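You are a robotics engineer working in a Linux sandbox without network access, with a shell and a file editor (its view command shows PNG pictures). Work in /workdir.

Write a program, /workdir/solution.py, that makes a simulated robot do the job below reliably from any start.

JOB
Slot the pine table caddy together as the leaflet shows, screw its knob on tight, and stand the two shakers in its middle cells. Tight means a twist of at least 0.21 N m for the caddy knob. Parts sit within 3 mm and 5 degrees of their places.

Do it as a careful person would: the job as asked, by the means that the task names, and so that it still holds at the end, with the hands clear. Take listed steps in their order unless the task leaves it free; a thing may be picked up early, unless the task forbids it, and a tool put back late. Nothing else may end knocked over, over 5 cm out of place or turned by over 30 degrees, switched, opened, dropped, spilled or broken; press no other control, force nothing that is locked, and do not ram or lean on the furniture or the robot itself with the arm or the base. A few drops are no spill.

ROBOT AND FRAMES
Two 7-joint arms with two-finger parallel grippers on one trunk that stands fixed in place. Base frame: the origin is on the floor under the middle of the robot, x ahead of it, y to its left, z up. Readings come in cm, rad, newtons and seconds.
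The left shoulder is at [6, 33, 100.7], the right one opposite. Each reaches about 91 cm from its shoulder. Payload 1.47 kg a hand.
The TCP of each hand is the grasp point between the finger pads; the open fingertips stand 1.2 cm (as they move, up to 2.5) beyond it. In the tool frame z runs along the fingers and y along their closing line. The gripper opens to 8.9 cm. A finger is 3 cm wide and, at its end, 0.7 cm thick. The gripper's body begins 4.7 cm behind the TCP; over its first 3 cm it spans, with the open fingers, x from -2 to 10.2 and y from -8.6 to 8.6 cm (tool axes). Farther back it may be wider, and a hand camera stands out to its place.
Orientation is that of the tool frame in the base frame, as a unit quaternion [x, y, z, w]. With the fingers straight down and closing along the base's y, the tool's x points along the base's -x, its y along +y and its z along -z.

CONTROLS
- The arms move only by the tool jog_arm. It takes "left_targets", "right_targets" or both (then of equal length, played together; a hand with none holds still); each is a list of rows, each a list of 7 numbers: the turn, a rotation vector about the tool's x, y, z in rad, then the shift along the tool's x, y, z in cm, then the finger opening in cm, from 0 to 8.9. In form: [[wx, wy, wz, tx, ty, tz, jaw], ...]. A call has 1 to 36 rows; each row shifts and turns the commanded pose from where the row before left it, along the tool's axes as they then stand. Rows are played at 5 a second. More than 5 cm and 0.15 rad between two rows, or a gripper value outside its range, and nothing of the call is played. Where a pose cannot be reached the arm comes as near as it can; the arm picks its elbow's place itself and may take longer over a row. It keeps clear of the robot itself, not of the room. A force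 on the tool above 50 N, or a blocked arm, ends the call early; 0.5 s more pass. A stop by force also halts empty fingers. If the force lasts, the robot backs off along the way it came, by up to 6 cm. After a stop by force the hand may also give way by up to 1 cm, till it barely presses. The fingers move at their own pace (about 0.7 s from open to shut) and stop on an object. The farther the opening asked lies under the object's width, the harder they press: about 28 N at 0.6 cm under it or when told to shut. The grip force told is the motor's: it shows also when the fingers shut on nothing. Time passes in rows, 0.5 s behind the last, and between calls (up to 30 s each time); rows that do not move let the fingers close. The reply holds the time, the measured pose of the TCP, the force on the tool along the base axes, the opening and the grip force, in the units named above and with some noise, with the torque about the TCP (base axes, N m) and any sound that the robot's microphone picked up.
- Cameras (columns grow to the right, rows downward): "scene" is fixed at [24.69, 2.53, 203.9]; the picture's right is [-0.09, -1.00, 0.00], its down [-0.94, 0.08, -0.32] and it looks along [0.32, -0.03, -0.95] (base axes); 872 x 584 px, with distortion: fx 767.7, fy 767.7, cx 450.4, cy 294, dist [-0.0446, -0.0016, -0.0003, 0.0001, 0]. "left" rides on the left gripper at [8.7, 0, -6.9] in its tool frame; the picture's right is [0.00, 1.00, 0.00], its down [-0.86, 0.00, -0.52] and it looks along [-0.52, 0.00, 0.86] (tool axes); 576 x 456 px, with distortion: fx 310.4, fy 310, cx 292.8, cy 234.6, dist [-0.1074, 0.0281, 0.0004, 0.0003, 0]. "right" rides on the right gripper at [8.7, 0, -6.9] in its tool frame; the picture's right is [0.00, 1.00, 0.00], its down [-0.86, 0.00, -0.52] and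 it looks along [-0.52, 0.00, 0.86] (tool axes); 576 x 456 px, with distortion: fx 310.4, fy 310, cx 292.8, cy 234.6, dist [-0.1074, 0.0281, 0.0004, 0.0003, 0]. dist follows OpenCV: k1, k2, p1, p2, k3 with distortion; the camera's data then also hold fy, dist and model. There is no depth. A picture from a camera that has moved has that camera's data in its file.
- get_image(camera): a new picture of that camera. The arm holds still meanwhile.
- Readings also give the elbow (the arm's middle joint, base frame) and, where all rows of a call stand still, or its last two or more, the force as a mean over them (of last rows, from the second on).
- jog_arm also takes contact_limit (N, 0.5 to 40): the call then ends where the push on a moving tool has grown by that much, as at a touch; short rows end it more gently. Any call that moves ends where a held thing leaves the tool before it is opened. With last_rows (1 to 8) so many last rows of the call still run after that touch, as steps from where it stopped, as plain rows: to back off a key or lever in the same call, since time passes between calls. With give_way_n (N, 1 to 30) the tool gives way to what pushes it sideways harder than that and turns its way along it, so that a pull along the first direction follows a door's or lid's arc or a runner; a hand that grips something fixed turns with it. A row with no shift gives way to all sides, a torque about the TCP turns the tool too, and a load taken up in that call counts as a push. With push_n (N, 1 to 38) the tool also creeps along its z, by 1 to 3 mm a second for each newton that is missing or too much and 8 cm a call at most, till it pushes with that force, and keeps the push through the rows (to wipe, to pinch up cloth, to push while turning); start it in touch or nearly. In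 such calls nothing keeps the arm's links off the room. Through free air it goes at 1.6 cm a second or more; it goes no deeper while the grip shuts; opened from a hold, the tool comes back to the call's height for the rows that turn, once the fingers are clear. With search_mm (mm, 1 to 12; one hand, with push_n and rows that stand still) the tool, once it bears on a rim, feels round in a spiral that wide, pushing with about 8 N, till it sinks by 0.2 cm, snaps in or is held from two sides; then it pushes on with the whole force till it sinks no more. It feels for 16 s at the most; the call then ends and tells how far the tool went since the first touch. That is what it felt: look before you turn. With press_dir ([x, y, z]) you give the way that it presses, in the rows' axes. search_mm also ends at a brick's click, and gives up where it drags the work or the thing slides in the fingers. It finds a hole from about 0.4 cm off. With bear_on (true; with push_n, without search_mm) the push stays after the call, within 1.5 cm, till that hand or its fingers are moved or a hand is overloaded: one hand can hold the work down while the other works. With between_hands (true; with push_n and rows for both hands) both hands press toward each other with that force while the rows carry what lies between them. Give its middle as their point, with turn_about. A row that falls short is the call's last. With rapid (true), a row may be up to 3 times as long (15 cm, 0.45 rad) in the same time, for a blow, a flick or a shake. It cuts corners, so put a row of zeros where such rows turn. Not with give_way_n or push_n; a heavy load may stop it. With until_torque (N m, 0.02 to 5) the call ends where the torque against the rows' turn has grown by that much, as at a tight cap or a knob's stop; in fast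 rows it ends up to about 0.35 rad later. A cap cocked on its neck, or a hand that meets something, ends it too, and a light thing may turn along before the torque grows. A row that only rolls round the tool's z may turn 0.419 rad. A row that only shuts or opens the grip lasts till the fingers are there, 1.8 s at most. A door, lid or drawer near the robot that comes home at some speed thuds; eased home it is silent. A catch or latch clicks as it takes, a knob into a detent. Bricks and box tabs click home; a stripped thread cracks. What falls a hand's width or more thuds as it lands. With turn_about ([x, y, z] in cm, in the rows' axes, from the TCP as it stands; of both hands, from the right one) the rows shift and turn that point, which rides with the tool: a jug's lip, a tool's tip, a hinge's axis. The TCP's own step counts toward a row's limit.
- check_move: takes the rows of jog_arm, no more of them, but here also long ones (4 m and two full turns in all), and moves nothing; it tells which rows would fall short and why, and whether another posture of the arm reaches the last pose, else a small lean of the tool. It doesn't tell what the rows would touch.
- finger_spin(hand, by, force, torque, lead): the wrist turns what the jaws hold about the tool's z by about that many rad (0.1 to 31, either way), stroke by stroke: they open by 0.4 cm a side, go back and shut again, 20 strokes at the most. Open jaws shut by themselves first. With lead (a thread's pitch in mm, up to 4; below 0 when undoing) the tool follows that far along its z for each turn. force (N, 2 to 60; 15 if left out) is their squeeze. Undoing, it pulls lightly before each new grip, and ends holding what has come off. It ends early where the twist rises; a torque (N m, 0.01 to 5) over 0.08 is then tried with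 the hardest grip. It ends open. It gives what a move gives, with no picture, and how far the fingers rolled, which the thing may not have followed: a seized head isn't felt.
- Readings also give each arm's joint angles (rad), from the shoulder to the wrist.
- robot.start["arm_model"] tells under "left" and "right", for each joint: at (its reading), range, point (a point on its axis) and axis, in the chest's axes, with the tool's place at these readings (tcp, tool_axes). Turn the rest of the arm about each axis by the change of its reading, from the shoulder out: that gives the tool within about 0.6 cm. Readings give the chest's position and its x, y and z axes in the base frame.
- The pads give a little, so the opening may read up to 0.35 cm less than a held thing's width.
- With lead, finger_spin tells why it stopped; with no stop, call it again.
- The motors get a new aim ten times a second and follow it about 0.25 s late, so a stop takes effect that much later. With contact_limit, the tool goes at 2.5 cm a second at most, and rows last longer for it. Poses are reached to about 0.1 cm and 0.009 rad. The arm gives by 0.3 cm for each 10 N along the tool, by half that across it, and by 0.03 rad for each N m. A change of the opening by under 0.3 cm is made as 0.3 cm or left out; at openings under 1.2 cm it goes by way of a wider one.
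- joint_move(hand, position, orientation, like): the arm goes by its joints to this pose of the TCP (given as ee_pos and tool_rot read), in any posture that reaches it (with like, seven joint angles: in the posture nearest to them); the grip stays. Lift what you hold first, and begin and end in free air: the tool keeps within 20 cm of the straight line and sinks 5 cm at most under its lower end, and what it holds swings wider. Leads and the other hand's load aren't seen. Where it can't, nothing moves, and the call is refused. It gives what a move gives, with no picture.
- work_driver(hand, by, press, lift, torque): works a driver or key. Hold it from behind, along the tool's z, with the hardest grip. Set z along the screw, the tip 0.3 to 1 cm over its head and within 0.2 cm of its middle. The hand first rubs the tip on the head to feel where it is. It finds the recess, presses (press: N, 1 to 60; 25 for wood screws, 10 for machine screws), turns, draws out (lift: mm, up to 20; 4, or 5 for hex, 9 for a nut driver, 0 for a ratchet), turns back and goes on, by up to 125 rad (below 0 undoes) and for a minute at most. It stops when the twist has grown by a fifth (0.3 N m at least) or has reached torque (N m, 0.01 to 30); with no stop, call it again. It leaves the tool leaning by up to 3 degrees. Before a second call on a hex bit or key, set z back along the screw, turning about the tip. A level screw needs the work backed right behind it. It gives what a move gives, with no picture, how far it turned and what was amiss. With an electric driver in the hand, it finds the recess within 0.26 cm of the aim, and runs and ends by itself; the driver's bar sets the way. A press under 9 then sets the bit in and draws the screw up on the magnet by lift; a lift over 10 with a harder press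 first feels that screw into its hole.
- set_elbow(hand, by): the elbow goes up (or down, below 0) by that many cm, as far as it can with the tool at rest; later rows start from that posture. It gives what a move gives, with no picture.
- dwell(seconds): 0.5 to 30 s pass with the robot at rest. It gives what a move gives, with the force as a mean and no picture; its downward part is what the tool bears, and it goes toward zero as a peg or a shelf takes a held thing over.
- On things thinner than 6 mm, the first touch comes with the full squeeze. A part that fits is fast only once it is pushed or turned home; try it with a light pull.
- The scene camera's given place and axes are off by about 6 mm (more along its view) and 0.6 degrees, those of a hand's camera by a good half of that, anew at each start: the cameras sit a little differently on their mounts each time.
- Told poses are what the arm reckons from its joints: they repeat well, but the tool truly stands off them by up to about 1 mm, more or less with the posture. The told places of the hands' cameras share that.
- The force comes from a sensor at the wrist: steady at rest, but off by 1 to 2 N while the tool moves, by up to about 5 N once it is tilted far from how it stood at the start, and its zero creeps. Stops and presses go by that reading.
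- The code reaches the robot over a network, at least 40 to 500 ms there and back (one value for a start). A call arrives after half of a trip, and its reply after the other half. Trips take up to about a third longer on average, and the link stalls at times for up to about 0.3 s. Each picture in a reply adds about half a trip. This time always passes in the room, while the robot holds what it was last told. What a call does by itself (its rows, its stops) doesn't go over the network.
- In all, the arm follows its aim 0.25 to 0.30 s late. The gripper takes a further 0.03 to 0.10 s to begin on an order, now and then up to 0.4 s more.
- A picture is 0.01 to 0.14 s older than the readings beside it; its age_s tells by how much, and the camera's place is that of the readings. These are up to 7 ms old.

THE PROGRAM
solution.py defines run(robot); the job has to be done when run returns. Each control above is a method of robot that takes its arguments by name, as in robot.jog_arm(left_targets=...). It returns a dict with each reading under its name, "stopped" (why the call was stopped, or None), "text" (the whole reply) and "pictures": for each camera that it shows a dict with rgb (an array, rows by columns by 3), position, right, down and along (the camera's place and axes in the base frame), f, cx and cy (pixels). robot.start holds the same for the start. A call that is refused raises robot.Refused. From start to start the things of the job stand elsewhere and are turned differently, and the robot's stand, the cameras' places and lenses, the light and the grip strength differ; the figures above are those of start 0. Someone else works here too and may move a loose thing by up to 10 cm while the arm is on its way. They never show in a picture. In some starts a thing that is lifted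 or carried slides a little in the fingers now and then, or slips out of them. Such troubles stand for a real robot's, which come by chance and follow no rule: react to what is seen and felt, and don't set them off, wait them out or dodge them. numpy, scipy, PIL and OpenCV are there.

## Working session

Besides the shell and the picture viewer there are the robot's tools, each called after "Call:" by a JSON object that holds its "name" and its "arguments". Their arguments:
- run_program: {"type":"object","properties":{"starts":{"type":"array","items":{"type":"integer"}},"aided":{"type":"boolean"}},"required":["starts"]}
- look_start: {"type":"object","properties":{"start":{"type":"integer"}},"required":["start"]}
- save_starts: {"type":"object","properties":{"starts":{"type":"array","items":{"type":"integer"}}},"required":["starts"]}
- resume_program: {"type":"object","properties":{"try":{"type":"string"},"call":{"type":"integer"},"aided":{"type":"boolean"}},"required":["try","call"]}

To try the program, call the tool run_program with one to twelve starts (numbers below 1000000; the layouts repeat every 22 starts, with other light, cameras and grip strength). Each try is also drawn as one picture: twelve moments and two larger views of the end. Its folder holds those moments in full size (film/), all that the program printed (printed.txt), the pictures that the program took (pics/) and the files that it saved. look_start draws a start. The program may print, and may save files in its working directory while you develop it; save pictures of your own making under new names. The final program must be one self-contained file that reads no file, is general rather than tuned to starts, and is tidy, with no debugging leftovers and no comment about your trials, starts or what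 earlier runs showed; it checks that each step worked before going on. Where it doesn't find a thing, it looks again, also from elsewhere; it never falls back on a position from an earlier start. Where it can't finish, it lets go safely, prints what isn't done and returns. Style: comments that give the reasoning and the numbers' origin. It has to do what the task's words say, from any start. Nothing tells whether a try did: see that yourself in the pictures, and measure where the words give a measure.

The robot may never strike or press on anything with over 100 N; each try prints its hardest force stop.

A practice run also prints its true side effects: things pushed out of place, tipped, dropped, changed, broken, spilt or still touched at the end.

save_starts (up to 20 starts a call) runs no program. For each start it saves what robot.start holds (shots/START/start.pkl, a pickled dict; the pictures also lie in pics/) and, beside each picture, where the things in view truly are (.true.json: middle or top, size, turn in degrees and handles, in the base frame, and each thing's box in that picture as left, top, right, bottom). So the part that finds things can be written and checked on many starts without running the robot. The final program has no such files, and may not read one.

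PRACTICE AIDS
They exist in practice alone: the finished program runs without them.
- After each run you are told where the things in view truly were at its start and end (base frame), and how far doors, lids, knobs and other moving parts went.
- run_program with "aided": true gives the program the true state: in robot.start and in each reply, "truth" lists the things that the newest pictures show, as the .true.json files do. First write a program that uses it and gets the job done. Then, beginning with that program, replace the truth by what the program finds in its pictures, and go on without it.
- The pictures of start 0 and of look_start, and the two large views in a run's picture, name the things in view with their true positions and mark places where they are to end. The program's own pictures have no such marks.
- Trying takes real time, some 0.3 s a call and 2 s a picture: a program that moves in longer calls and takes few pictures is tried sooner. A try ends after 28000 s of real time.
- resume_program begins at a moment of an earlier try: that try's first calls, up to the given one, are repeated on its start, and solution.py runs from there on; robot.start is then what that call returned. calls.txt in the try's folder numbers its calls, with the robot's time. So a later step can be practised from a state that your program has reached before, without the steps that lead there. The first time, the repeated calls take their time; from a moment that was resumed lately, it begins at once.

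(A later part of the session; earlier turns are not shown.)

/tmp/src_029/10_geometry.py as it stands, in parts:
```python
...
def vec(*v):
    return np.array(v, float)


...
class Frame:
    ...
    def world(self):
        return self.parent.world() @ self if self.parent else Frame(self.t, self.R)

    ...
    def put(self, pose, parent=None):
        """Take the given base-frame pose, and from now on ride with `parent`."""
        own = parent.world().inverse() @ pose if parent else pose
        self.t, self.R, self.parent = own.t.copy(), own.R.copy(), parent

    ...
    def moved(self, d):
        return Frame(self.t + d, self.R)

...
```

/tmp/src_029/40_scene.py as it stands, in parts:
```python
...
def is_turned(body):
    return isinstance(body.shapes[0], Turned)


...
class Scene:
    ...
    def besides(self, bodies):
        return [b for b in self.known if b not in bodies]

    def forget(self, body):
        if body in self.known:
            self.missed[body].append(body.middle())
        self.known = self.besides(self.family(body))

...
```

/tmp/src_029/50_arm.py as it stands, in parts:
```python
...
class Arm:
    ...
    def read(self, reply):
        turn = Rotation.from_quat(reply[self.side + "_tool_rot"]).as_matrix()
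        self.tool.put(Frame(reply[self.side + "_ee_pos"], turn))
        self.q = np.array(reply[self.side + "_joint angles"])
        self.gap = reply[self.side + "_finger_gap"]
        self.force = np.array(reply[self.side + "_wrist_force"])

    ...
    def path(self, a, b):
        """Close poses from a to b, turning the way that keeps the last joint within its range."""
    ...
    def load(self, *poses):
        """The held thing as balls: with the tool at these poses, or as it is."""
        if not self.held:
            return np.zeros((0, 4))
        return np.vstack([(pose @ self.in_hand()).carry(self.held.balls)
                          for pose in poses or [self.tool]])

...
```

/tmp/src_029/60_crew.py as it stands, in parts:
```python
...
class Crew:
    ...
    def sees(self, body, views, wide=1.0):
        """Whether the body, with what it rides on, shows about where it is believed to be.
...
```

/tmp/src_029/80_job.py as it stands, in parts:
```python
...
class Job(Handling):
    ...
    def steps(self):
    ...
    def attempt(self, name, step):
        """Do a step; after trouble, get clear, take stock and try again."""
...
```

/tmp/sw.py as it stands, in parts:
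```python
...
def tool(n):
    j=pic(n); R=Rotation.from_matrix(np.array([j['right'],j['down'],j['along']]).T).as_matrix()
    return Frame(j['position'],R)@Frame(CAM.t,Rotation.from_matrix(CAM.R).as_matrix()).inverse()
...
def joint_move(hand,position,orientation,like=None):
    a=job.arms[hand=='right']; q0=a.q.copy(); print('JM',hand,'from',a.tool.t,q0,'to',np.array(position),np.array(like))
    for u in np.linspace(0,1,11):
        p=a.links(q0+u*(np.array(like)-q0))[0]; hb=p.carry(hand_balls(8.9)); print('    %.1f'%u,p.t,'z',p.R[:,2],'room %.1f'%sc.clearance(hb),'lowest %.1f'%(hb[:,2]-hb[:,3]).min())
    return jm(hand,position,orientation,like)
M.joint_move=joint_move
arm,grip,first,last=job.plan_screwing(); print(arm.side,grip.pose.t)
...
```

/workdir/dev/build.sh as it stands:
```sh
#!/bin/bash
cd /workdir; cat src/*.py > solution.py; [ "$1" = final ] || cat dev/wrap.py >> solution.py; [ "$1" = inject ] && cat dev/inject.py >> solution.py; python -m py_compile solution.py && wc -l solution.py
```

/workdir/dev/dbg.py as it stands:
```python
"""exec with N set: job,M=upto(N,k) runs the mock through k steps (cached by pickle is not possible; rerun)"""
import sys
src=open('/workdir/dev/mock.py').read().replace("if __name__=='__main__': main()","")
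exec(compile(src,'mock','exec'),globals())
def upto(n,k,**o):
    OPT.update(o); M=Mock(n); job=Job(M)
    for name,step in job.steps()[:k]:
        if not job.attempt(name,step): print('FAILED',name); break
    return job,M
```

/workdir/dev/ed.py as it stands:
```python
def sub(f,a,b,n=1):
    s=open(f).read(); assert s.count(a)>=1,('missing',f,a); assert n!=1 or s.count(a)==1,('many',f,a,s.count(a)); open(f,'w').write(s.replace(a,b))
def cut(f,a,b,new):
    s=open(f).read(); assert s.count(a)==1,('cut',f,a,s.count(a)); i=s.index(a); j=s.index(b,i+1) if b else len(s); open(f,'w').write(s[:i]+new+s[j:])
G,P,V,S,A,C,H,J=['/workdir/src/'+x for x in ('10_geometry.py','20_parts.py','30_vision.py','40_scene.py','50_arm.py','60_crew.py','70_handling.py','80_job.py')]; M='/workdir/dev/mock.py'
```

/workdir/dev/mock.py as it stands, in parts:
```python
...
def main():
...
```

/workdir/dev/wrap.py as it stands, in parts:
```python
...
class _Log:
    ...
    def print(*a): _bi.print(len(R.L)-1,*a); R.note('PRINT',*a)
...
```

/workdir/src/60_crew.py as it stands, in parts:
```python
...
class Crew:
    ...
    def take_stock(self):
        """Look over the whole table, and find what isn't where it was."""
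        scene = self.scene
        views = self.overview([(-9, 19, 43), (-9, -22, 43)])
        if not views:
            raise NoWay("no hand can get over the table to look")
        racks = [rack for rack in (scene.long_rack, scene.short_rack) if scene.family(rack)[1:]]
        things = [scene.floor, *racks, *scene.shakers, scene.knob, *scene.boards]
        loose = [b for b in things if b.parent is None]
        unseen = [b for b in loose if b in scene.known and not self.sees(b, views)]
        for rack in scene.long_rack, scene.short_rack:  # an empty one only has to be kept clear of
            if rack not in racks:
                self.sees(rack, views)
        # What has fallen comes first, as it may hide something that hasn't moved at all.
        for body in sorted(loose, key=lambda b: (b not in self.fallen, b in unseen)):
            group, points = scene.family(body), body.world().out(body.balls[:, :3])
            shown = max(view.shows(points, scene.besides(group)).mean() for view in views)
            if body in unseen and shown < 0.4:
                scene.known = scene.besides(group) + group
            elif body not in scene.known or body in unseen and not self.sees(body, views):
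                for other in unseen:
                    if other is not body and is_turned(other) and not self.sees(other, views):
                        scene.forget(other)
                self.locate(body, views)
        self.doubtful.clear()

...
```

```bash
cd /workdir && python - <<'E'
import glob,json,os,re
r='029_start169'
calls=[l.split() for l in open(f'runs/{r}/calls.txt')]
pics=sorted(f for f in glob.glob(f'runs/{r}/pics/*.json') if not os.path.basename(f).startswith('000'))
gi=[i for i,c in enumerate(calls) if c[3]=='get_image']
off=1
for j in range(1,len(gi)):
    i,prev=gi[j],gi[j-1]; o=int(os.path.basename(pics[j])[:3])-int(calls[i][0]); p=json.load(open(pics[j]))
    if i<290: print('+%d'%(o-off),' '.join('%s:%.1f'%(calls[m][3][:3],float(calls[m][1])-float(calls[m-1][1])) for m in range(prev+1,i)),'|',calls[i][0],calls[i][1],os.path.basename(pics[j])[:-5],p['position'])
    off=o
E
f=$(grep -l REFUSED runs/*/trace.txt); echo $f; grep -B3 -A6 REFUSED $f | cut -c1-200; sed -n 195,203p $(dirname $f)/calls.txt; grep -n "def top" -A4 src/*.py
```

```text
+0  | 4 7.7 005_right [59.97, -15.96, 118.02]
+1 jog:9.4 jog:4.4 | 7 21.7 009_left [56.6, -4.51, 106.02]
+1 jog:3.5 | 9 25.4 012_left [67.86, -1.05, 104.6]
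+0 jog:3.5 | 11 29.1 014_left [64.77, 10.51, 105.9]
+1 jog:4.7 | 13 34.0 017_left [70.5, 7.86, 101.74]
+1 jog:3.9 jog:3.3 | 16 41.5 021_right [63.27, -18.0, 105.97]
+0 jog:3.5 | 18 45.2 023_right [67.69, -7.03, 104.63]
+1 jog:3.5 | 20 48.9 026_right [56.68, -2.41, 105.96]
+0 jog:2.8 | 22 51.9 028_right [69.23, -16.06, 101.76]
+1 jog:22.8 jog:3.0 | 25 77.9 032_right [66.83, -15.79, 96.98]
+3 jog:2.0 jog:3.3 jog:1.9 jog:1.8 jog:2.9 jog:1.5 | 32 91.5 042_right [68.9, -23.67, 93.79]
+1 jog:1.9 jog:2.0 jog:2.5 jog:1.4 | 37 99.5 048_right [68.9, -23.76, 97.19]
+1 jog:9.9 jog:5.0 | 40 114.6 052_left [49.96, -13.8, 89.45]
+3 jog:2.1 jog:3.1 jog:1.9 jog:1.8 jog:6.7 jog:1.8 | 47 132.2 062_left [77.65, 37.06, 85.58]
+1 jog:1.7 jog:2.0 jog:1.3 jog:2.8 jog:1.4 | 53 141.6 069_left [77.6, 37.12, 88.55]
+1 jog:4.5 | 55 146.3 072_left [59.6, 15.45, 117.92]
+0 jog:2.7 | 57 149.2 074_right [60.52, -25.36, 117.92]
+0 jog:3.2 | 59 152.6 076_left [56.03, 26.41, 108.05]
+1 jog:2.1 | 61 154.9 079_left [68.84, 26.76, 108.02]
+1 jog:7.2 jog:3.0 | 64 165.3 083_right [79.56, -3.09, 99.41]
+1 jog:2.1 jog:4.4 jog:1.1 jog:1.8 jog:2.9 jog:1.2 | 71 179.0 091_right [67.35, -5.35, 95.5]
+1 jog:2.4 jog:2.2 jog:3.0 jog:1.8 | 76 188.6 097_right [67.42, -5.3, 99.34]
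+0 jog:4.0 jog:3.2 | 79 196.0 100_left [75.18, 17.02, 94.56]
+2 jog:2.4 jog:3.5 jog:1.4 jog:1.7 jog:5.7 jog:1.2 joi:3.3 jog:1.5 | 88 216.9 111_left [68.48, -12.11, 94.89]
+0  | 89 217.4 112_right [51.87, -3.68, 101.05]
+0  | 90 218.1 113_left [68.48, -12.11, 94.89]
+0  | 91 218.4 114_right [51.87, -3.68, 101.06]
+1 jog:5.0 jog:5.6 | 94 229.2 118_right [60.21, -10.37, 117.98]
+0 jog:2.3 | 96 231.8 120_right [60.53, -25.5, 117.97]
+1 jog:6.4 jog:1.2 jog:2.8 | 100 242.4 125_left [59.62, -5.41, 94.89]
+0  | 101 242.9 126_right [44.38, 0.48, 106.77]
+0 jog:2.4 | 103 245.4 128_left [59.55, -5.34, 90.8]
+0  | 104 245.9 129_right [44.38, 0.47, 106.76]
+1 jog:1.5 jog:1.2 jog:3.2 jog:2.8 jog:1.3 | 110 256.1 136_left [59.59, -5.44, 94.66]
+0  | 111 256.5 137_right [44.38, 0.48, 106.76]
+1 jog:6.4 jog:2.9 | 114 266.0 141_right [71.34, 6.29, 98.03]
+0 jog:1.9 jog:4.4 jog:1.4 jog:1.7 jog:2.7 jog:1.3 | 121 279.6 148_right [66.74, -0.19, 94.51]
+1 jog:2.5 jog:2.2 jog:3.0 jog:1.7 | 126 289.1 154_right [66.84, -0.21, 98.14]
+0 jog:3.9 jog:3.0 | 129 296.2 157_left [75.22, 22.95, 94.61]
+2 jog:2.0 jog:3.6 jog:1.5 jog:1.8 jog:5.5 jog:1.1 joi:3.1 jog:1.6 | 138 316.6 168_left [68.73, -11.86, 94.86]
+0  | 139 316.9 169_right [52.04, -3.55, 101.09]
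+0 jog:2.4 | 141 319.4 171_left [68.71, -11.69, 90.73]
+0  | 142 319.8 172_right [52.04, -3.54, 101.1]
+0 jog:1.5 jog:1.2 jog:3.1 jog:2.8 jog:1.3 | 148 330.1 178_left [68.67, -11.82, 94.22]
+0  | 149 330.4 179_right [52.04, -3.54, 101.1]
+1 jog:5.8 jog:2.8 | 152 339.2 183_right [81.67, -20.23, 95.03]
+1 jog:2.0 jog:3.6 jog:1.4 jog:1.7 jog:4.7 jog:1.2 jog:4.6 | 160 358.6 192_right [68.18, 4.92, 99.94]
+0  | 161 359.0 193_left [64.55, 18.86, 102.31]
+0 jog:2.5 | 163 361.7 195_right [68.34, 4.93, 96.48]
+0  | 164 362.1 196_left [64.56, 18.85, 102.31]
+0 jog:1.7 jog:4.2 jog:2.4 jog:1.4 | 169 372.1 201_right [68.38, 4.9, 95.91]
+0  | 170 372.4 202_left [64.55, 18.85, 102.31]
+0 jog:3.5 jog:1.2 | 173 377.3 205_right [79.95, -25.52, 94.38]
+1 jog:2.3 jog:3.5 jog:1.4 jog:1.8 jog:4.8 jog:1.8 jog:1.7 | 181 394.8 214_right [66.48, -1.96, 103.23]
+0  | 182 395.2 215_left [62.3, 12.4, 102.49]
+1 jog:3.7 | 184 399.1 218_right [66.48, -1.81, 95.28]
+0  | 185 399.4 219_left [62.31, 12.4, 102.49]
+0 jog:2.3 jog:1.2 jog:4.2 jog:2.5 jog:1.4 | 191 411.2 225_right [66.52, -1.93, 96.11]
+0  | 192 411.6 226_left [62.3, 12.4, 102.49]
+0 jog:3.6 jog:1.5 | 195 416.9 229_right [80.03, -30.68, 94.47]
+1 jog:2.1 jog:3.5 jog:1.4 jog:1.7 jog:4.6 jog:1.2 jog:1.8 | 203 433.4 238_right [66.75, -8.6, 103.08]
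+0  | 204 433.8 239_left [63.43, 5.44, 102.53]
+0 jog:4.5 | 206 438.4 241_right [66.76, -8.68, 95.17]
+0  | 207 438.8 242_left [63.43, 5.44, 102.53]
+1 jog:6.0 jog:3.0 jog:1.8 | 211 449.8 247_right [66.72, -8.68, 95.96]
+0  | 212 450.2 248_left [63.43, 5.44, 102.53]
+0 jog:3.6 | 214 454.0 250_right [82.57, -35.94, 94.38]
+1 jog:1.9 jog:3.4 jog:1.4 jog:1.7 jog:4.4 jog:1.2 jog:1.8 | 222 469.9 259_right [69.22, -15.47, 99.19]
+0  | 223 470.3 260_left [64.66, -1.39, 102.54]
+0 jog:3.0 | 225 473.5 262_right [69.07, -15.46, 95.32]
+0  | 226 473.9 263_left [64.66, -1.39, 102.54]
+0 jog:1.8 jog:1.2 jog:4.0 jog:2.6 jog:1.4 | 232 485.0 269_right [69.2, -15.44, 95.37]
+0  | 233 485.4 270_left [64.66, -1.39, 102.54]
+0 jog:3.8 jog:4.2 | 236 493.5 273_left [75.05, 28.73, 96.24]
+1 jog:2.1 jog:3.5 jog:1.4 jog:1.8 jog:5.9 jog:1.2 jog:1.6 joi:2.4 jog:1.2 | 246 514.9 284_left [61.9, -12.03, 105.36]
+0  | 247 515.3 285_right [47.06, -8.36, 115.5]
+0 jog:2.7 | 249 518.1 287_left [61.91, -12.05, 101.06]
+0  | 250 518.5 288_right [47.06, -8.36, 115.5]
+1 jog:1.8 jog:6.3 jog:2.5 jog:1.4 | 255 530.7 294_left [61.94, -12.02, 97.31]
+0  | 256 531.1 295_right [47.06, -8.36, 115.5]
+0 jog:6.6 jog:1.7 | 259 539.6 298_left [78.6, 37.16, 86.79]
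+1 jog:2.0 jog:3.4 jog:1.8 jog:1.9 jog:6.7 jog:1.5 jog:1.8 | 267 558.9 307_left [63.15, 0.28, 103.47]
+0  | 268 559.3 308_right [48.32, -12.01, 115.55]
+0 jog:3.4 | 270 563.0 310_left [63.19, 0.44, 101.74]
+0  | 271 563.3 311_right [48.32, -12.0, 115.54]
+0 jog:3.4 jog:1.1 jog:2.1 jog:2.6 jog:3.6 jog:1.3 | 278 577.7 318_left [63.35, 0.53, 107.95]
+0  | 279 578.0 319_right [48.31, -12.0, 115.54]
+1 joi:3.7 jog:1.2 joi:3.1 joi:3.0 jog:2.0 | 285 591.2 326_left [52.82, 4.57, 98.84]
+0 jog:2.7 | 287 594.1 328_left [59.55, 15.54, 118.03]
+0 jog:2.7 | 289 597.0 330_right [60.44, -25.57, 118.08]
runs/016_start12/trace.txt runs/017_start40/trace.txt runs/018_start62/trace.txt runs/020_start84/trace.txt
runs/016_start12/trace.txt-201 t399 jog l place_middle_rail>place_board>fit_in>take>close_on>go>move  p 68.79 40.92 84.48 g 1.41 F -0.30 0.50 -1.50 Tz -0.03 q 2.56 -1.31 -1.72 1.03 1.68 -1.28 -2.68 
runs/016_start12/trace.txt-202 t402 jog l place_middle_rail>place_board>fit_in>travel>go>move  p 66.67 31.27 93.81 g 1.41 F -0.30 0.30 -1.60 Tz -0.01 q 2.68 -1.37 -1.30 1.00 1.54 -1.57 -3.06 
runs/016_start12/trace.txt-203 t403 jog l place_middle_rail>place_board>fit_in>travel>unwind>move  p 66.69 31.46 94.37 g 1.41 F -0.40 0.20 -1.50 Tz -0.01 q 2.68 -1.36 -1.30 0.98 1.54 -1.58 -3.06 
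runs/016_start12/trace.txt:204 t403 joint_move REFUSED it found no way there; nothing moved
runs/016_start12/trace.txt-204 t403 PRINT slot in the middle rail: joint_move was refused: it found no way there; nothing moved
runs/016_start12/trace.txt-205 t406 jog l take_stock>overview>withdraw>travel>go>move  p 44.93 45.10 104.51 g 1.41 F -0.10 0.20 -1.70 Tz -0.01 q 1.60 -0.80 -1.16 1.93 2.16 -1.37 -2.25 
runs/016_start12/trace.txt-206 t408 jog l take_stock>overview>withdraw>unwind>move  p 44.94 45.10 108.97 g 1.41 F -0.30 0.20 -1.70 Tz -0.01 q 1.61 -0.73 -1.15 1.78 2.24 -1.43 -2.34 
runs/016_start12/trace.txt:207 t408 joint_move REFUSED it found no way there; nothing moved
runs/016_start12/trace.txt-207 t408 PRINT slot in the middle rail: joint_move was refused: it found no way there; nothing moved
runs/016_start12/trace.txt-208 t410 jog l take_stock>overview>withdraw>travel>go>move  p 45.02 44.97 104.67 g 1.41 F -0.40 0.10 -1.70 Tz -0.01 q 1.58 -0.75 -1.18 1.92 2.20 -1.33 -2.29 
runs/016_start12/trace.txt-209 t412 jog l take_stock>overview>withdraw>unwind>move  p 45.11 45.00 108.94 g 1.41 F -0.50 0.30 -1.50 Tz -0.03 q 1.62 -0.73 -1.15 1.77 2.23 -1.44 -2.35 
runs/016_start12/trace.txt:210 t412 joint_move REFUSED it found no way there; nothing moved
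runs/016_start12/trace.txt-210 t412 PRINT slot in the middle rail: joint_move was refused: it found no way there; nothing moved
runs/016_start12/trace.txt-211 t414 jog l take_stock>overview>withdraw>travel>go>move  p 44.90 45.02 104.65 g 1.41 F -0.60 0.50 -1.70 Tz -0.04 q 1.58 -0.74 -1.18 1.91 2.20 -1.34 -2.29 
runs/016_start12/trace.txt-212 t416 jog l take_stock>overview>withdraw>unwind>move  p 44.89 44.94 109.00 g 1.41 F -0.60 0.40 -1.50 Tz -0.04 q 1.63 -0.72 -1.16 1.77 2.23 -1.45 -2.33 
runs/016_start12/trace.txt:213 t416 joint_move REFUSED it found no way there; nothing moved
runs/016_start12/trace.txt-213 t416 PRINT slot in the middle rail: joint_move was refused: it found no way there; nothing moved
runs/016_start12/trace.txt-214 t418 jog l take_stock>overview>withdraw>travel>go>move  p 45.00 45.03 104.67 g 1.41 F -0.50 0.40 -1.40 Tz -0.03 q 1.58 -0.75 -1.18 1.92 2.20 -1.33 -2.28 
runs/016_start12/trace.txt-215 t420 jog l take_stock>overview>withdraw>unwind>move  p 44.98 45.03 108.91 g 1.41 F -0.20 0.20 -1.70 Tz -0.02 q 1.62 -0.73 -1.15 1.78 2.23 -1.44 -2.33 
runs/016_start12/trace.txt:216 t420 joint_move REFUSED it found no way there; nothing moved
runs/016_start12/trace.txt-216 t420 PRINT slot in the middle rail: joint_move was refused: it found no way there; nothing moved
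runs/016_start12/trace.txt-216 t420 == slot in the middle rail False
runs/016_start12/trace.txt-217 t424 jog l finish>travel>go>move  p 68.81 40.88 85.48 g 1.41 F -0.20 0.10 -1.30 Tz -0.01 q 2.58 -1.25 -1.81 1.02 1.79 -1.24 -2.71 
runs/016_start12/trace.txt-218 t426 jog l finish>feel>move {'contact_limit': 5} p 68.76 40.99 84.09 g 1.41 F -0.20 0.20 -0.40 Tz 0.0 q 2.57 -1.26 -1.82 1.04 1.77 -1.23 -2.69 STOP stopped in row 9 (lef
runs/016_start12/trace.txt-219 t428 jog l finish>feel>move {'contact_limit': 5} p 68.83 40.95 84.09 g 1.41 F -0.30 0.30 0.20 Tz -0.03 q 2.57 -1.27 -1.81 1.04 1.77 -1.23 -2.69 STOP stopped in row 3 (le
runs/016_start12/trace.txt-220 t431 jog l finish>release>move  p 68.87 40.95 89.58 g 3.76 F -0.60 0.50 -0.70 Tz -0.03 q 2.63 -1.23 -1.76 0.89 1.79 -1.33 -2.78 
--
runs/017_start40/trace.txt-195 t388 jog r place_knob>bring>fit_in>take>close_on>set_jaw  p 58.94 -27.50 77.86 g 3.09 F 0.30 -0.20 1.30 Tz 0.01 q 0.24 0.40 -0.14 2.20 0.99 0.35 2.26 
runs/017_start40/trace.txt-196 t389 jog r place_knob>bring>fit_in>take>close_on>go>move  p 58.96 -27.53 80.38 g 3.09 F 0.30 -0.20 0.20 Tz 0.03 q 0.27 0.34 -0.19 2.22 0.90 0.39 2.34 
runs/017_start40/trace.txt-197 t392 jog r place_knob>bring>fit_in>travel>swing_over>move  p 59.01 -27.56 103.44 g 3.09 F 0.30 0.00 0.40 Tz 0.01 q 0.33 -0.05 -0.32 2.01 0.33 0.89 2.89 
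runs/017_start40/trace.txt:198 t392 joint_move REFUSED it found no way there; nothing moved
runs/017_start40/trace.txt:199 t392 joint_move REFUSED it found no way there; nothing moved
runs/017_start40/trace.txt:200 t392 joint_move REFUSED it found no way there; nothing moved
runs/017_start40/trace.txt:201 t392 joint_move REFUSED it found no way there; nothing moved
runs/017_start40/trace.txt-202 t401 jog r place_knob>bring>fit_in>travel>go>move  p 60.73 -12.67 93.53 g 3.09 F -0.40 0.90 -0.50 Tz -0.01 q 0.59 0.49 -0.14 1.50 -0.28 1.27 1.51 
runs/017_start40/trace.txt-203 t408 jog r place_knob>bring>fit_in>travel>go>move  p 63.03 7.05 93.46 g 3.09 F 1.70 0.10 1.30 Tz 0.25 q -0.41 1.58 1.60 1.33 -0.56 0.98 -1.22 
runs/017_start40/trace.txt-204 t409 jog l place_knob>bring>fit_in>post_watcher>travel>swing_over>move  p 49.88 48.94 104.19 g 8.84 F -0.20 0.50 -0.30 Tz -0.01 q -0.06 -0.25 -0.26 2.15 -0.10 0.97 0.08 
runs/017_start40/trace.txt-205 t412 joi l place_knob>bring>fit_in>post_watcher>travel>swing_over>swing_to  p 48.79 2.65 104.12 g 8.84 F -0.20 0.60 -0.20 Tz -0.05 q 0.80 -0.04 0.09 2.08 -0.95 1.04 1.75
runs/017_start40/trace.txt-206 t414 jog l place_knob>bring>fit_in>post_watcher>travel>go>move  p 48.78 2.75 95.41 g 8.84 F -0.40 0.50 0.00 Tz -0.04 q 0.78 0.07 0.09 2.18 -1.09 0.93 1.96 
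runs/017_start40/trace.txt-207 t414 pic r place_knob>bring>fit_in>line_up>sight_caddy>look>look
--
runs/018_start62/trace.txt-197 t381 jog r _attempt>place_knob>bring>fit_in>take>close_on>set_jaw>_play2  p 59.11 -27.36 77.99 g 3.12 F -0.60 0.00 0.20 Tz -0.01 q 0.28 0.41 -0.19 2.19 1.00 0.38 2.25 
runs/018_start62/trace.txt-198 t382 jog r _attempt>place_knob>bring>fit_in>take>go>move>_play2  p 59.12 -27.34 80.47 g 3.12 F -0.50 -0.20 -0.50 Tz 0.0 q 0.32 0.35 -0.24 2.20 0.91 0.41 2.34 
runs/018_start62/trace.txt-199 t385 jog r _attempt>place_knob>bring>fit_in>travel>swing_over>move>_play2  p 59.16 -27.32 103.67 g 3.12 F -0.30 -0.10 -0.70 Tz -0.01 q 0.39 -0.04 -0.37 2.00 0.33 0.90 2.
runs/018_start62/trace.txt:200 t385 joint_move REFUSED it found no way there; nothing moved
runs/018_start62/trace.txt:201 t385 joint_move REFUSED it found no way there; nothing moved
runs/018_start62/trace.txt:202 t385 joint_move REFUSED it found no way there; nothing moved
runs/018_start62/trace.txt:203 t385 joint_move REFUSED it found no way there; nothing moved
runs/018_start62/trace.txt-204 t387 jog r _attempt>place_knob>bring>fit_in>travel>go>move>_play2  p 59.14 -27.38 99.13 g 4.29 F -0.60 -0.10 -0.20 Tz -0.01 q 0.39 -0.01 -0.36 2.09 0.38 0.78 2.83  heard
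runs/018_start62/trace.txt-205 t388 dwe r _attempt>place_knob>bring>fit_in>travel>go>move>_play2  p 59.13 -27.33 99.12 g 4.29 F -0.40 -0.10 0.20 Tz -0.01 q 0.39 -0.01 -0.36 2.09 0.38 0.78 2.83 
runs/018_start62/trace.txt-206 t390 jog r _attempt>place_knob>bring>fit_in>travel>go>move>_play2  p 59.13 -27.34 99.12 g 0.0 F -0.50 -0.20 0.10 Tz 0.0 q 0.39 -0.01 -0.36 2.09 0.38 0.78 2.83 
runs/018_start62/trace.txt-206 t390 PRINT put the knob on the post: the knob slipped out of the fingers
runs/018_start62/trace.txt-207 t392 jog r _attempt>let_go_of_all>move>_play2  p 59.15 -27.37 104.64 g 1.48 F -0.40 -0.10 0.20 Tz -0.01 q 0.38 -0.05 -0.36 1.98 0.32 0.93 2.90 
runs/018_start62/trace.txt-208 t394 jog r _attempt>let_go_of_all>set_jaw>_play2  p 59.15 -27.36 104.61 g 8.89 F -0.50 -0.10 0.20 Tz -0.01 q 0.38 -0.05 -0.36 1.98 0.32 0.92 2.90 
--
runs/020_start84/trace.txt-251 t497 jog r _attempt>place_knob>bring>fit_in>take>close_on>set_jaw>_play2  p 59.22 -27.63 77.80 g 3.08 F 0.00 0.00 0.10 Tz 0.0 q 0.24 0.41 -0.15 2.19 0.97 0.36 2.27 
runs/020_start84/trace.txt-252 t499 jog r _attempt>place_knob>bring>fit_in>take>go>move>_play2  p 59.17 -27.56 80.34 g 3.08 F 0.00 0.10 -1.30 Tz -0.02 q 0.28 0.35 -0.20 2.20 0.89 0.40 2.36 
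runs/020_start84/trace.txt-253 t502 jog r _attempt>place_knob>bring>fit_in>travel>swing_over>move>_play2  p 59.17 -27.65 103.62 g 3.08 F 0.20 0.00 -1.10 Tz 0.01 q 0.34 -0.04 -0.33 2.00 0.33 0.90 2.90 
runs/020_start84/trace.txt:254 t502 joint_move REFUSED it found no way there; nothing moved
runs/020_start84/trace.txt:255 t502 joint_move REFUSED it found no way there; nothing moved
runs/020_start84/trace.txt:256 t502 joint_move REFUSED it found no way there; nothing moved
runs/020_start84/trace.txt:257 t502 joint_move REFUSED it found no way there; nothing moved
runs/020_start84/trace.txt-258 t510 jog r _attempt>place_knob>bring>fit_in>travel>go>move>_play2  p 61.17 -10.81 93.25 g 3.08 F -0.10 -0.30 -1.40 Tz 0.0 q 0.62 0.43 -0.12 1.63 -0.42 1.10 1.39 
runs/020_start84/trace.txt-259 t517 jog r _attempt>place_knob>bring>fit_in>travel>go>move>_play2  p 63.36 6.72 95.25 g 3.08 F 0.10 -0.20 -1.60 Tz 0.06 q -0.42 1.59 1.65 1.32 -0.58 1.00 -1.20 
runs/020_start84/trace.txt-260 t518 jog r _attempt>place_knob>bring>fit_in>travel>go>move>_play2  p 63.42 6.60 93.52 g 3.08 F 0.10 0.10 -1.10 Tz 0.05 q -0.42 1.61 1.63 1.33 -0.58 0.99 -1.22 
runs/020_start84/trace.txt-261 t521 jog l _attempt>place_knob>bring>fit_in>post_watcher>travel>go>move>_play2  p 47.38 14.79 104.50 g 8.88 F -1.00 0.20 -0.10 Tz 0.02 q 0.73 -0.55 -0.33 2.59 -0.40 0.40
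runs/020_start84/trace.txt-262 t521 pic r _attempt>place_knob>bring>fit_in>line_up>sight_caddy>look>look
runs/020_start84/trace.txt-263 t521 pic l _attempt>place_knob>bring>fit_in>line_up>sight_caddy>look>look
src/10_geometry.py:324:    def top(self):
src/10_geometry.py-325-        return (self.world().carry(self.balls) @ vec(0, 0, 1, 1)).max()
src/10_geometry.py-326-
src/10_geometry.py-327-    def edges(self, eye):
src/10_geometry.py-328-        """Points on its edges and outlines, with their directions, in the base frame."""
--
src/40_scene.py:55:    def top(self):
src/40_scene.py-56-        """Height of the cutting board's top."""
src/40_scene.py-57-        return self.mat.t[2]
src/40_scene.py-58-
src/40_scene.py-59-    def support(self, point):
--
src/70_handling.py:74:def top_grips(board):
src/70_handling.py-75-    """By the faces, over the middle of the upper edge, with the camera looking along it.
src/70_handling.py-76-    Off the middle the board may swing; a shallow grip is for one that another has fallen against.
src/70_handling.py-77-    """
src/70_handling.py-78-    pose, (_, half, height) = board.world(), board.highsed: read error on runs/016_start12: Is a directory
```

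```bash
cd /workdir && cat > /tmp/rep.py <<'E'
import sys
exec(open('/workdir/dev/dbg.py').read())
job,M=upto(15,2)
sc=job.scene
job.fallen.add(sc.knob)          # as after its set-down in the try: lost and found again
take=job.take; first=[1]
def take2(body,goals):
    arm=take(body,goals)
    if first: first.pop(); M.W.floor.put(M.W.floor.world().moved(vec(0,5,0))); M.cache.clear()
    return arm
job.take=take2
for name,step in job.steps()[2:11]:
    ok=job.attempt(name,step); print(name,ok,'knob known:',sc.knob in sc.known,flush=True)
    if not ok: break
E
timeout 400 python /tmp/rep.py > /tmp/rep_old.txt 2>&1 &
sleep 8
python - <<'E'
exec(open('dev/ed.py').read())
sub(C,'''            if body in unseen and shown < 0.4:
                scene.known = scene.besides(group) + group
            elif body not in scene.known or body in unseen and not self.sees(body, views):
                for other in unseen:
                    if other is not body and is_turned(other) and not self.sees(other, views):
                        scene.forget(other)
''','''            missing, unseen = body in unseen, [b for b in unseen if b is not body]
            if missing and shown < 0.4:     # it is only out of sight
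                scene.known = scene.besides(group) + group
            elif body not in scene.known or missing and not self.sees(body, views):
                for other in unseen:    # until their turn, they mustn't mislead the search
                    if is_turned(other) and not self.sees(other, views):
                        scene.forget(other)
''')
E
timeout 400 python /tmp/rep.py > /tmp/rep_new.txt 2>&1; wait; echo OLD; grep -v '^   se' /tmp/rep_old.txt | cut -c1-150; echo NEW; grep -v '^   se' /tmp/rep_new.txt | cut -c1-150
```

```text
OLD
slot in side rail 1: the caddy isn't where it was
slot in side rail 1 True knob known: False
slot in side rail 2 True knob known: False
slot in cross board 1 True knob known: False
slot in cross board 2 True knob known: False
slot in cross board 3 True knob known: False
slot in cross board 4 True knob known: False
slot in the middle rail True knob known: False
put the knob on the post True knob known: False
screw the knob tight True knob known: False
NEW
slot in side rail 1: the caddy isn't where it was
slot in side rail 1 True knob known: True
slot in side rail 2 True knob known: True
slot in cross board 1 True knob known: True
slot in cross board 2 True knob known: True
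slot in cross board 3 True knob known: True
slot in cross board 4 True knob known: True
slot in the middle rail True knob known: True
put the knob on the post True knob known: True
screw the knob tight True knob known: True
```

```bash
cd /workdir && sed -e 's/^M.joint_move=joint_move/M.joint_move=joint_move; sc.known.remove(sc.knob)/' -e 's/sc.clearance(hb)/M.W.clearance(hb)/' /tmp/sw.py > /tmp/sw2.py && (python /tmp/sw2.py 2>&1 | grep -v '^   se' | tail -n +10 > /tmp/sw2.txt &) ; grep -n "OPT.get('move\|OPT\['move" dev/mock.py | cut -c1-260; timeout 500 python dev/mock.py 3 move=knob slip=shaker > /tmp/mock/z_3.txt 2>&1; cat /tmp/sw2.txt | cut -c1-160; grep -v -E ' OK t|^   (seated|set down)' /tmp/mock/z_3.txt | cut -c1-160; awk 'length>100' src/*.py
```

```text
155:                    if b.name==OPT.get('move','').replace('_',' ') and norm(b.middle()-a.true.t)<15:
156:                        OPT['move']=''; t=b.t.copy()
right [51.52  4.61 81.46]
JM left from [62.04 -4.17 97.67] [-0.01  0.77  0.38  1.39  1.14  1.3  -2.06] to [49.57  8.44 89.22] [ 0.33  0.18  0.19  2.06 -0.04  0.9  -0.18]
    0.0 [62.03 -4.16 97.7 ] z [-0.24 -0.94 -0.24] room 6.2 lowest 93.9
    0.1 [59.57 -4.15 95.46] z [-0.28 -0.88 -0.38] room 2.2 lowest 92.9
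    0.2 [57.39 -3.59 93.47] z [-0.3  -0.8  -0.51] room -0.6 lowest 90.3
    0.3 [55.51 -2.58 91.79] z [-0.31 -0.71 -0.63] room 0.2 lowest 88.3
    0.4 [53.94 -1.23 90.45] z [-0.31 -0.61 -0.73] room 2.8 lowest 86.8
    0.5 [52.67  0.34 89.45] z [-0.29 -0.5  -0.82] room 4.4 lowest 85.9
    0.6 [51.68  2.04 88.81] z [-0.25 -0.39 -0.89] room 3.4 lowest 85.5
    0.7 [50.92  3.78 88.49] z [-0.2  -0.28 -0.94] room 3.8 lowest 85.7
    0.8 [50.34  5.47 88.49] z [-0.14 -0.18 -0.97] room 4.7 lowest 86.2
    0.9 [49.91  7.04 88.75] z [-0.07 -0.09 -0.99] room 5.8 lowest 87.0
    1.0 [49.57  8.44 89.22] z [ 0.01 -0.01 -1.  ] room 7.1 lowest 88.0
   !! call 228 HIT jm left hand in knob -0.50
JM left from [49.57  8.44 89.22] [ 0.33  0.18  0.19  2.05 -0.04  0.9  -0.18] to [41.34 10.96 94.31] [ 0.68 -0.42 -0.    2.72 -1.22  0.5   1.71]
    0.0 [49.58  8.42 89.24] z [ 0.01 -0.01 -1.  ] room 7.1 lowest 88.0
    0.1 [49.27  9.63 89.88] z [ 0.09  0.06 -0.99] room 7.7 lowest 88.1
    0.2 [48.95 10.61 90.63] z [ 0.18  0.11 -0.98] room 7.8 lowest 88.4
    0.3 [48.57 11.35 91.42] z [ 0.27  0.15 -0.95] room 7.6 lowest 88.9
    0.4 [48.08 11.85 92.22] z [ 0.35  0.17 -0.92] room 7.8 lowest 89.4
    0.5 [47.45 12.12 92.95] z [ 0.43  0.18 -0.89] room 8.0 lowest 90.0
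    0.6 [46.64 12.19 93.58] z [ 0.5   0.17 -0.85] room 8.9 lowest 90.6
    0.7 [45.64 12.07 94.06] z [ 0.57  0.15 -0.81] room 9.9 lowest 91.3
    0.8 [44.43 11.8  94.36] z [ 0.62  0.11 -0.77] room 11.1 lowest 91.8
    0.9 [42.98 11.42 94.46] z [ 0.67  0.07 -0.74] room 12.4 lowest 92.3
    1.0 [41.3  10.97 94.33] z [ 0.71  0.01 -0.71] room 13.8 lowest 92.6
   SLIP salt shaker
   fell to mat [-6.72  1.79  4.8 ] axes up [-0.  0.  1.]
lay the caddy floor ready: the shaker slipped out of the fingers
   MOVED knob [-3.11  3.28  0.  ]
   SLIP pepper shaker
   fell to mat [ -7.61 -12.06   1.9 ] axes up [-0.78 -0.62 -0.03]
stand shaker 2 in its cell: the shaker slipped out of the fingers
   grasp off centre pepper shaker -0.74
3 END torque 0.32 t 748 jm 14 in caddy 10 [array([0.  , 3.54, 1.4 ]), array([ 0.  , -3.55,  1.4 ])]
```

```bash
cd /workdir; cat > /tmp/inv.py <<'E'
import sys
exec(open('/workdir/dev/dbg.py').read())
ts=Job.take_stock
def take_stock(self):
    ts(self); sc=self.scene
    bad=[b.name for b in (sc.floor,sc.long_rack,sc.short_rack,sc.knob,*sc.shakers,*sc.boards) if b not in sc.known]
    print('   stock', 'MISSING %s'%bad if bad else 'ok', 'DUP' if len(set(sc.known))!=len(sc.known) else '')
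Job.take_stock=take_stock
main()
E
(timeout 330 python /tmp/inv.py 15 slip=knob,shaker,floor move=side_rail > /tmp/inv_a.txt 2>&1 &); timeout 330 python /tmp/inv.py 8 slip=knob,side move=pepper_shaker > /tmp/inv_b.txt 2>&1; for i in $(seq 20); do pgrep -f inv.py >/dev/null || break; sleep 4; done; for f in /tmp/inv_a.txt /tmp/inv_b.txt; do grep -v -E ' OK t|^   (seated|set down)' $f | cut -c1-150; echo; done
```

```text
   MOVED side rail [-5.2   0.07  0.  ]
   SLIP salt shaker
   fell to mat [ -8.98 -21.08   4.8 ] axes up [-0.  0.  1.]
lay the caddy floor ready: the shaker slipped out of the fingers
   stock ok 
   SLIP knob
   fell to mat [ 1.17 29.05  1.88] axes up [-0.78 -0.62  0.07]
lay the caddy floor ready: the knob slipped out of the fingers
   stock ok 

   MOVED pepper shaker [ 5.35 -7.11  0.  ]
   stock ok 
   SLIP side rail
   fell to mat [-14.24   3.49   4.2 ] axes up [-0.  0.  1.]
slot in side rail 2: the side rail slipped out of the fingers
   stock ok 
   !! call 126 HIT left hand in middle rail -1.96
   !! call 126 SHORT ('left', (np.float64(15.6954002753917), np.float64(0.3442138880427323)), array([ 2.95, -1.53, -2.73,  0.45, -2.74, -1.66,  1.44])
slot in cross board 1: the left hand didn't arrive: fell short
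   !! call 130 HIT left hand in middle rail -1.13
   !! call 130 SHORT ('left', (np.float64(10.044132786477975), np.float64(0.40777314673520104)), array([ 3.05, -1.15, -3.05,  0.45, -2.01, -1.66,  1.7
   stock ok 
   SLIP knob
   fell to mat [ -1.42 -12.26   1.38] axes up [0.97 0.22 0.07]
put the knob on the post: the knob slipped out of the fingers
   stock ok 
   grasp off centre knob 0.76
8 END torque 0.32 t 714 jm 10 in caddy 10 [array([0.01, 3.55, 1.4 ]), array([ 0.  , -3.55,  1.4 ])]
```

```bash
cd /workdir && pgrep -f inv.py; tail -5 /tmp/inv_a.txt | cut -c1-150; cat > /tmp/inv2.py <<'E'
import sys,traceback
exec(open('/workdir/dev/dbg.py').read())
call=Arm.call
def c2(self,control,**k):
    r=call(self,control,**k); M=self.robot
    if M.calls>100: print(M.calls,control[:3],self.side[0],'>'.join(f.name for f in traceback.extract_stack()[3:-1] if f.name not in('play','c2')),self.tool.t,'z',self.tool.R[:,2],self.q)
    return r
Arm.call=c2
main()
E
timeout 200 python /tmp/inv2.py 8 slip=knob,side move=pepper_shaker upto=5 2>&1 | cut -c1-250 | sed -n '/^10[1-9] /,/^13[2-9] /p'
```

```text
17026
17028
   fell to mat [ 1.17 29.05  1.88] axes up [-0.78 -0.62  0.07]
lay the caddy floor ready: the knob slipped out of the fingers
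   stock ok 
   set down caddy floor [61.7  -5.4  74.65] drop -0.05 lean 0.1
15 lay the caddy floor ready OK t 138 calls 74 pics 23 cpu 78 [61.73 -5.34 74.62]
101 jog r place_side_rail>place_board>fit_in>take>close_on>move [55.09  3.72 81.2 ] z [ 0.04  0.25 -0.97] [ 0.55  0.55  0.06  1.81  0.27  0.62 -1.02]
102 jog r place_side_rail>place_board>fit_in>take>close_on>set_jaw [55.09  3.72 81.2 ] z [ 0.04  0.25 -0.97] [ 0.55  0.55  0.06  1.81  0.27  0.62 -1.02]
103 jog r place_side_rail>place_board>fit_in>take>go>move [55.09  3.71 83.7 ] z [ 0.04  0.25 -0.97] [ 0.55  0.51  0.05  1.8   0.26  0.67 -1.01]
104 jog r place_side_rail>place_board>fit_in>travel>go>move [55.06  4.75 86.7 ] z [ 0.    0.26 -0.97] [ 0.53  0.5   0.08  1.72  0.25  0.79 -1.12]
105 jog r place_side_rail>place_board>fit_in>travel>go>move [55.06  4.74 85.87] z [ 0.    0.26 -0.97] [ 0.53  0.51  0.08  1.72  0.25  0.77 -1.12]
106 joi l place_side_rail>place_board>fit_in>post_watcher>travel>swing_over>swing_to [39.18  8.98 95.47] z [ 0.82 -0.22 -0.53] [ 0.66 -0.51  0.    2.8  -1.9   0.36  2.15]
107 jog l place_side_rail>place_board>fit_in>post_watcher>travel>go>move [39.18  8.98 83.89] z [ 0.82 -0.22 -0.53] [ 0.79 -0.1  -0.02  2.79 -2.37  0.64  2.77]
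110 jog r place_side_rail>place_board>fit_in>line_up>go>move [55.11  4.71 81.7 ] z [ 0.    0.26 -0.97] [ 0.53  0.58  0.09  1.75  0.26  0.68 -1.15]
113 jog r place_side_rail>place_board>fit_in>lower>feel>move [55.11  4.7  80.18] z [ 0.    0.26 -0.97] [ 0.52  0.61  0.09  1.75  0.27  0.65 -1.16]
   seated side rail lateral 0.01 high -0.02 lean 0.0
114 jog r place_side_rail>place_board>fit_in>release>move [55.11  4.7  85.42] z [ 0.    0.26 -0.97] [ 0.53  0.52  0.08  1.72  0.25  0.76 -1.13]
115 jog r place_side_rail>place_board>fit_in>release>set_jaw [55.11  4.7  85.42] z [ 0.    0.26 -0.97] [ 0.53  0.52  0.08  1.72  0.25  0.76 -1.13]
8 slot in side rail 2 OK t 217 calls 117 pics 37 cpu 51 
118 jog r place_cross_board>place_board>fit_in>take>travel>go>move [ 74.4  -17.45  87.53] z [ 0.34 -0.01 -0.94] [ 0.58  0.7  -0.43  1.5   0.28  0.67  0.12]
119 jog r place_cross_board>place_board>fit_in>take>travel>go>move [ 74.4  -17.45  86.03] z [ 0.34 -0.01 -0.94] [ 0.57  0.72 -0.43  1.51  0.29  0.63  0.11]
121 jog r place_cross_board>place_board>fit_in>take>close_on>go>move [ 74.44 -17.51  86.03] z [ 0.34 -0.01 -0.94] [ 0.57  0.73 -0.42  1.51  0.29  0.64  0.11]
122 jog r place_cross_board>place_board>fit_in>take>close_on>move [ 74.44 -17.51  80.68] z [ 0.34 -0.01 -0.94] [ 0.55  0.81 -0.39  1.52  0.32  0.53  0.09]
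123 jog r place_cross_board>place_board>fit_in>take>close_on>set_jaw [ 74.44 -17.51  80.68] z [ 0.34 -0.01 -0.94] [ 0.55  0.81 -0.39  1.52  0.32  0.53  0.09]
124 jog r place_cross_board>place_board>fit_in>take>go>move [ 74.44 -17.51  83.18] z [ 0.34 -0.01 -0.94] [ 0.56  0.77 -0.41  1.52  0.3   0.58  0.1 ]
125 jog r place_cross_board>place_board>fit_in>travel>go>move [62.08 14.77 92.18] z [ 0.34 -0.01 -0.94] [ 1.03  0.88 -0.47  1.04  0.14  1.02  0.72]
126 jog r place_cross_board>place_board>fit_in>travel>go>move [62.08 14.77 91.  ] z [ 0.34 -0.01 -0.94] [ 1.03  0.89 -0.47  1.06  0.14  0.99  0.73]
   !! call 126 HIT left hand in middle rail -1.96
   !! call 126 SHORT ('left', (np.float64(15.6954002753917), np.float64(0.3442138880427323)), array([ 2.95, -1.53, -2.73,  0.45, -2.74, -1.66,  1.44]))
127 jog l place_cross_board>place_board>fit_in>post_watcher>travel>go>move [55.08 21.89 80.07] z [-0.32 -0.75 -0.58] [ 2.95 -1.53 -2.73  0.45 -2.74 -1.66  1.44]
slot in cross board 1: the left hand didn't arrive: fell short
130 jog r regroup>take_stock>overview>withdraw>travel>go>move [ 74.43 -17.51  92.73] z [ 0.34 -0.01 -0.94] [ 0.59  0.65 -0.47  1.44  0.25  0.78  0.12]
   !! call 130 HIT left hand in middle rail -1.13
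   !! call 130 SHORT ('left', (np.float64(10.044132786477975), np.float64(0.40777314673520104)), array([ 3.05, -1.15, -3.05,  0.45, -2.01, -1.66,  1.7 ]))
131 jog l regroup>take_stock>overview>travel>swing_over>move [ 60.35  14.49 106.49] z [-0.05 -0.94 -0.35] [ 3.05 -1.15 -3.05  0.45 -2.01 -1.66  1.7 ]
132 joi l regroup>take_stock>overview>travel>swing_over>swing_to [ 55.96  51.07 156.18] z [ 0.72 -0.25  0.65] [ 1.63 -0.87 -1.36  1.31 -1.49 -0.48  0.95]
```

```bash
cd /workdir; pkill -f inv.py; cat /tmp/inv_a.txt | tail -20; awk 'length>100' src/*.py; dev/build.sh final; python dev/lint.py solution.py; diff runs/029_start170/solution.py solution.py; ls runs | tail -15
```

```text
lay the caddy floor ready: the knob slipped out of the fingers
   stock ok 
   set down caddy floor [61.7  -5.4  74.65] drop -0.05 lean 0.1
15 lay the caddy floor ready OK t 138 calls 74 pics 23 cpu 78 [61.73 -5.34 74.62]
slot in side rail 1: the side rail stops 0.9 cm above its place
   stock ok 
slot in side rail 1: the side rail stops 0.9 cm above its place
   stock ok 
slot in side rail 1: the side rail stops 0.9 cm above its place
   stock ok 
slot in side rail 1: the side rail stops 0.9 cm above its place
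   stock ok 
slot in side rail 1: the side rail stops 0.9 cm above its place
   stock ok 
slot in side rail 1: the side rail stops 0.9 cm above its place
   stock ok 
slot in side rail 1: the side rail stops 0.9 cm above its place
15 slot in side rail 1 FAILED t 1105 calls 837 pics 134 cpu 266 
   let fall side rail
15 END torque 0.00 t 1127 jm 9 in caddy 0 [array([19.  , -1.58, -0.  ]), array([36.09, -0.93, -1.2 ])]
3080 solution.py
unused edges _eye
unused vantage _eye
once __matmul__
1978c1978,1979
<             if body in unseen and shown < 0.4:
---
>             missing, unseen = body in unseen, [b for b in unseen if b is not body]
>             if missing and shown < 0.4:     # it is only out of sight
1980,1982c1981,1983
<             elif body not in scene.known or body in unseen and not self.sees(body, views):
<                 for other in unseen:
<                     if other is not body and is_turned(other) and not self.sees(other, views):
---
>             elif body not in scene.known or missing and not self.sees(body, views):
>                 for other in unseen:    # until their turn, they mustn't mislead the search
>                     if is_turned(other) and not self.sees(other, views):
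028_start147
028_start148
028_start159
029_start159
029_start160
029_start161
029_start162
029_start163
029_start164
029_start165
029_start166
029_start167
029_start168
029_start169
029_start170
```

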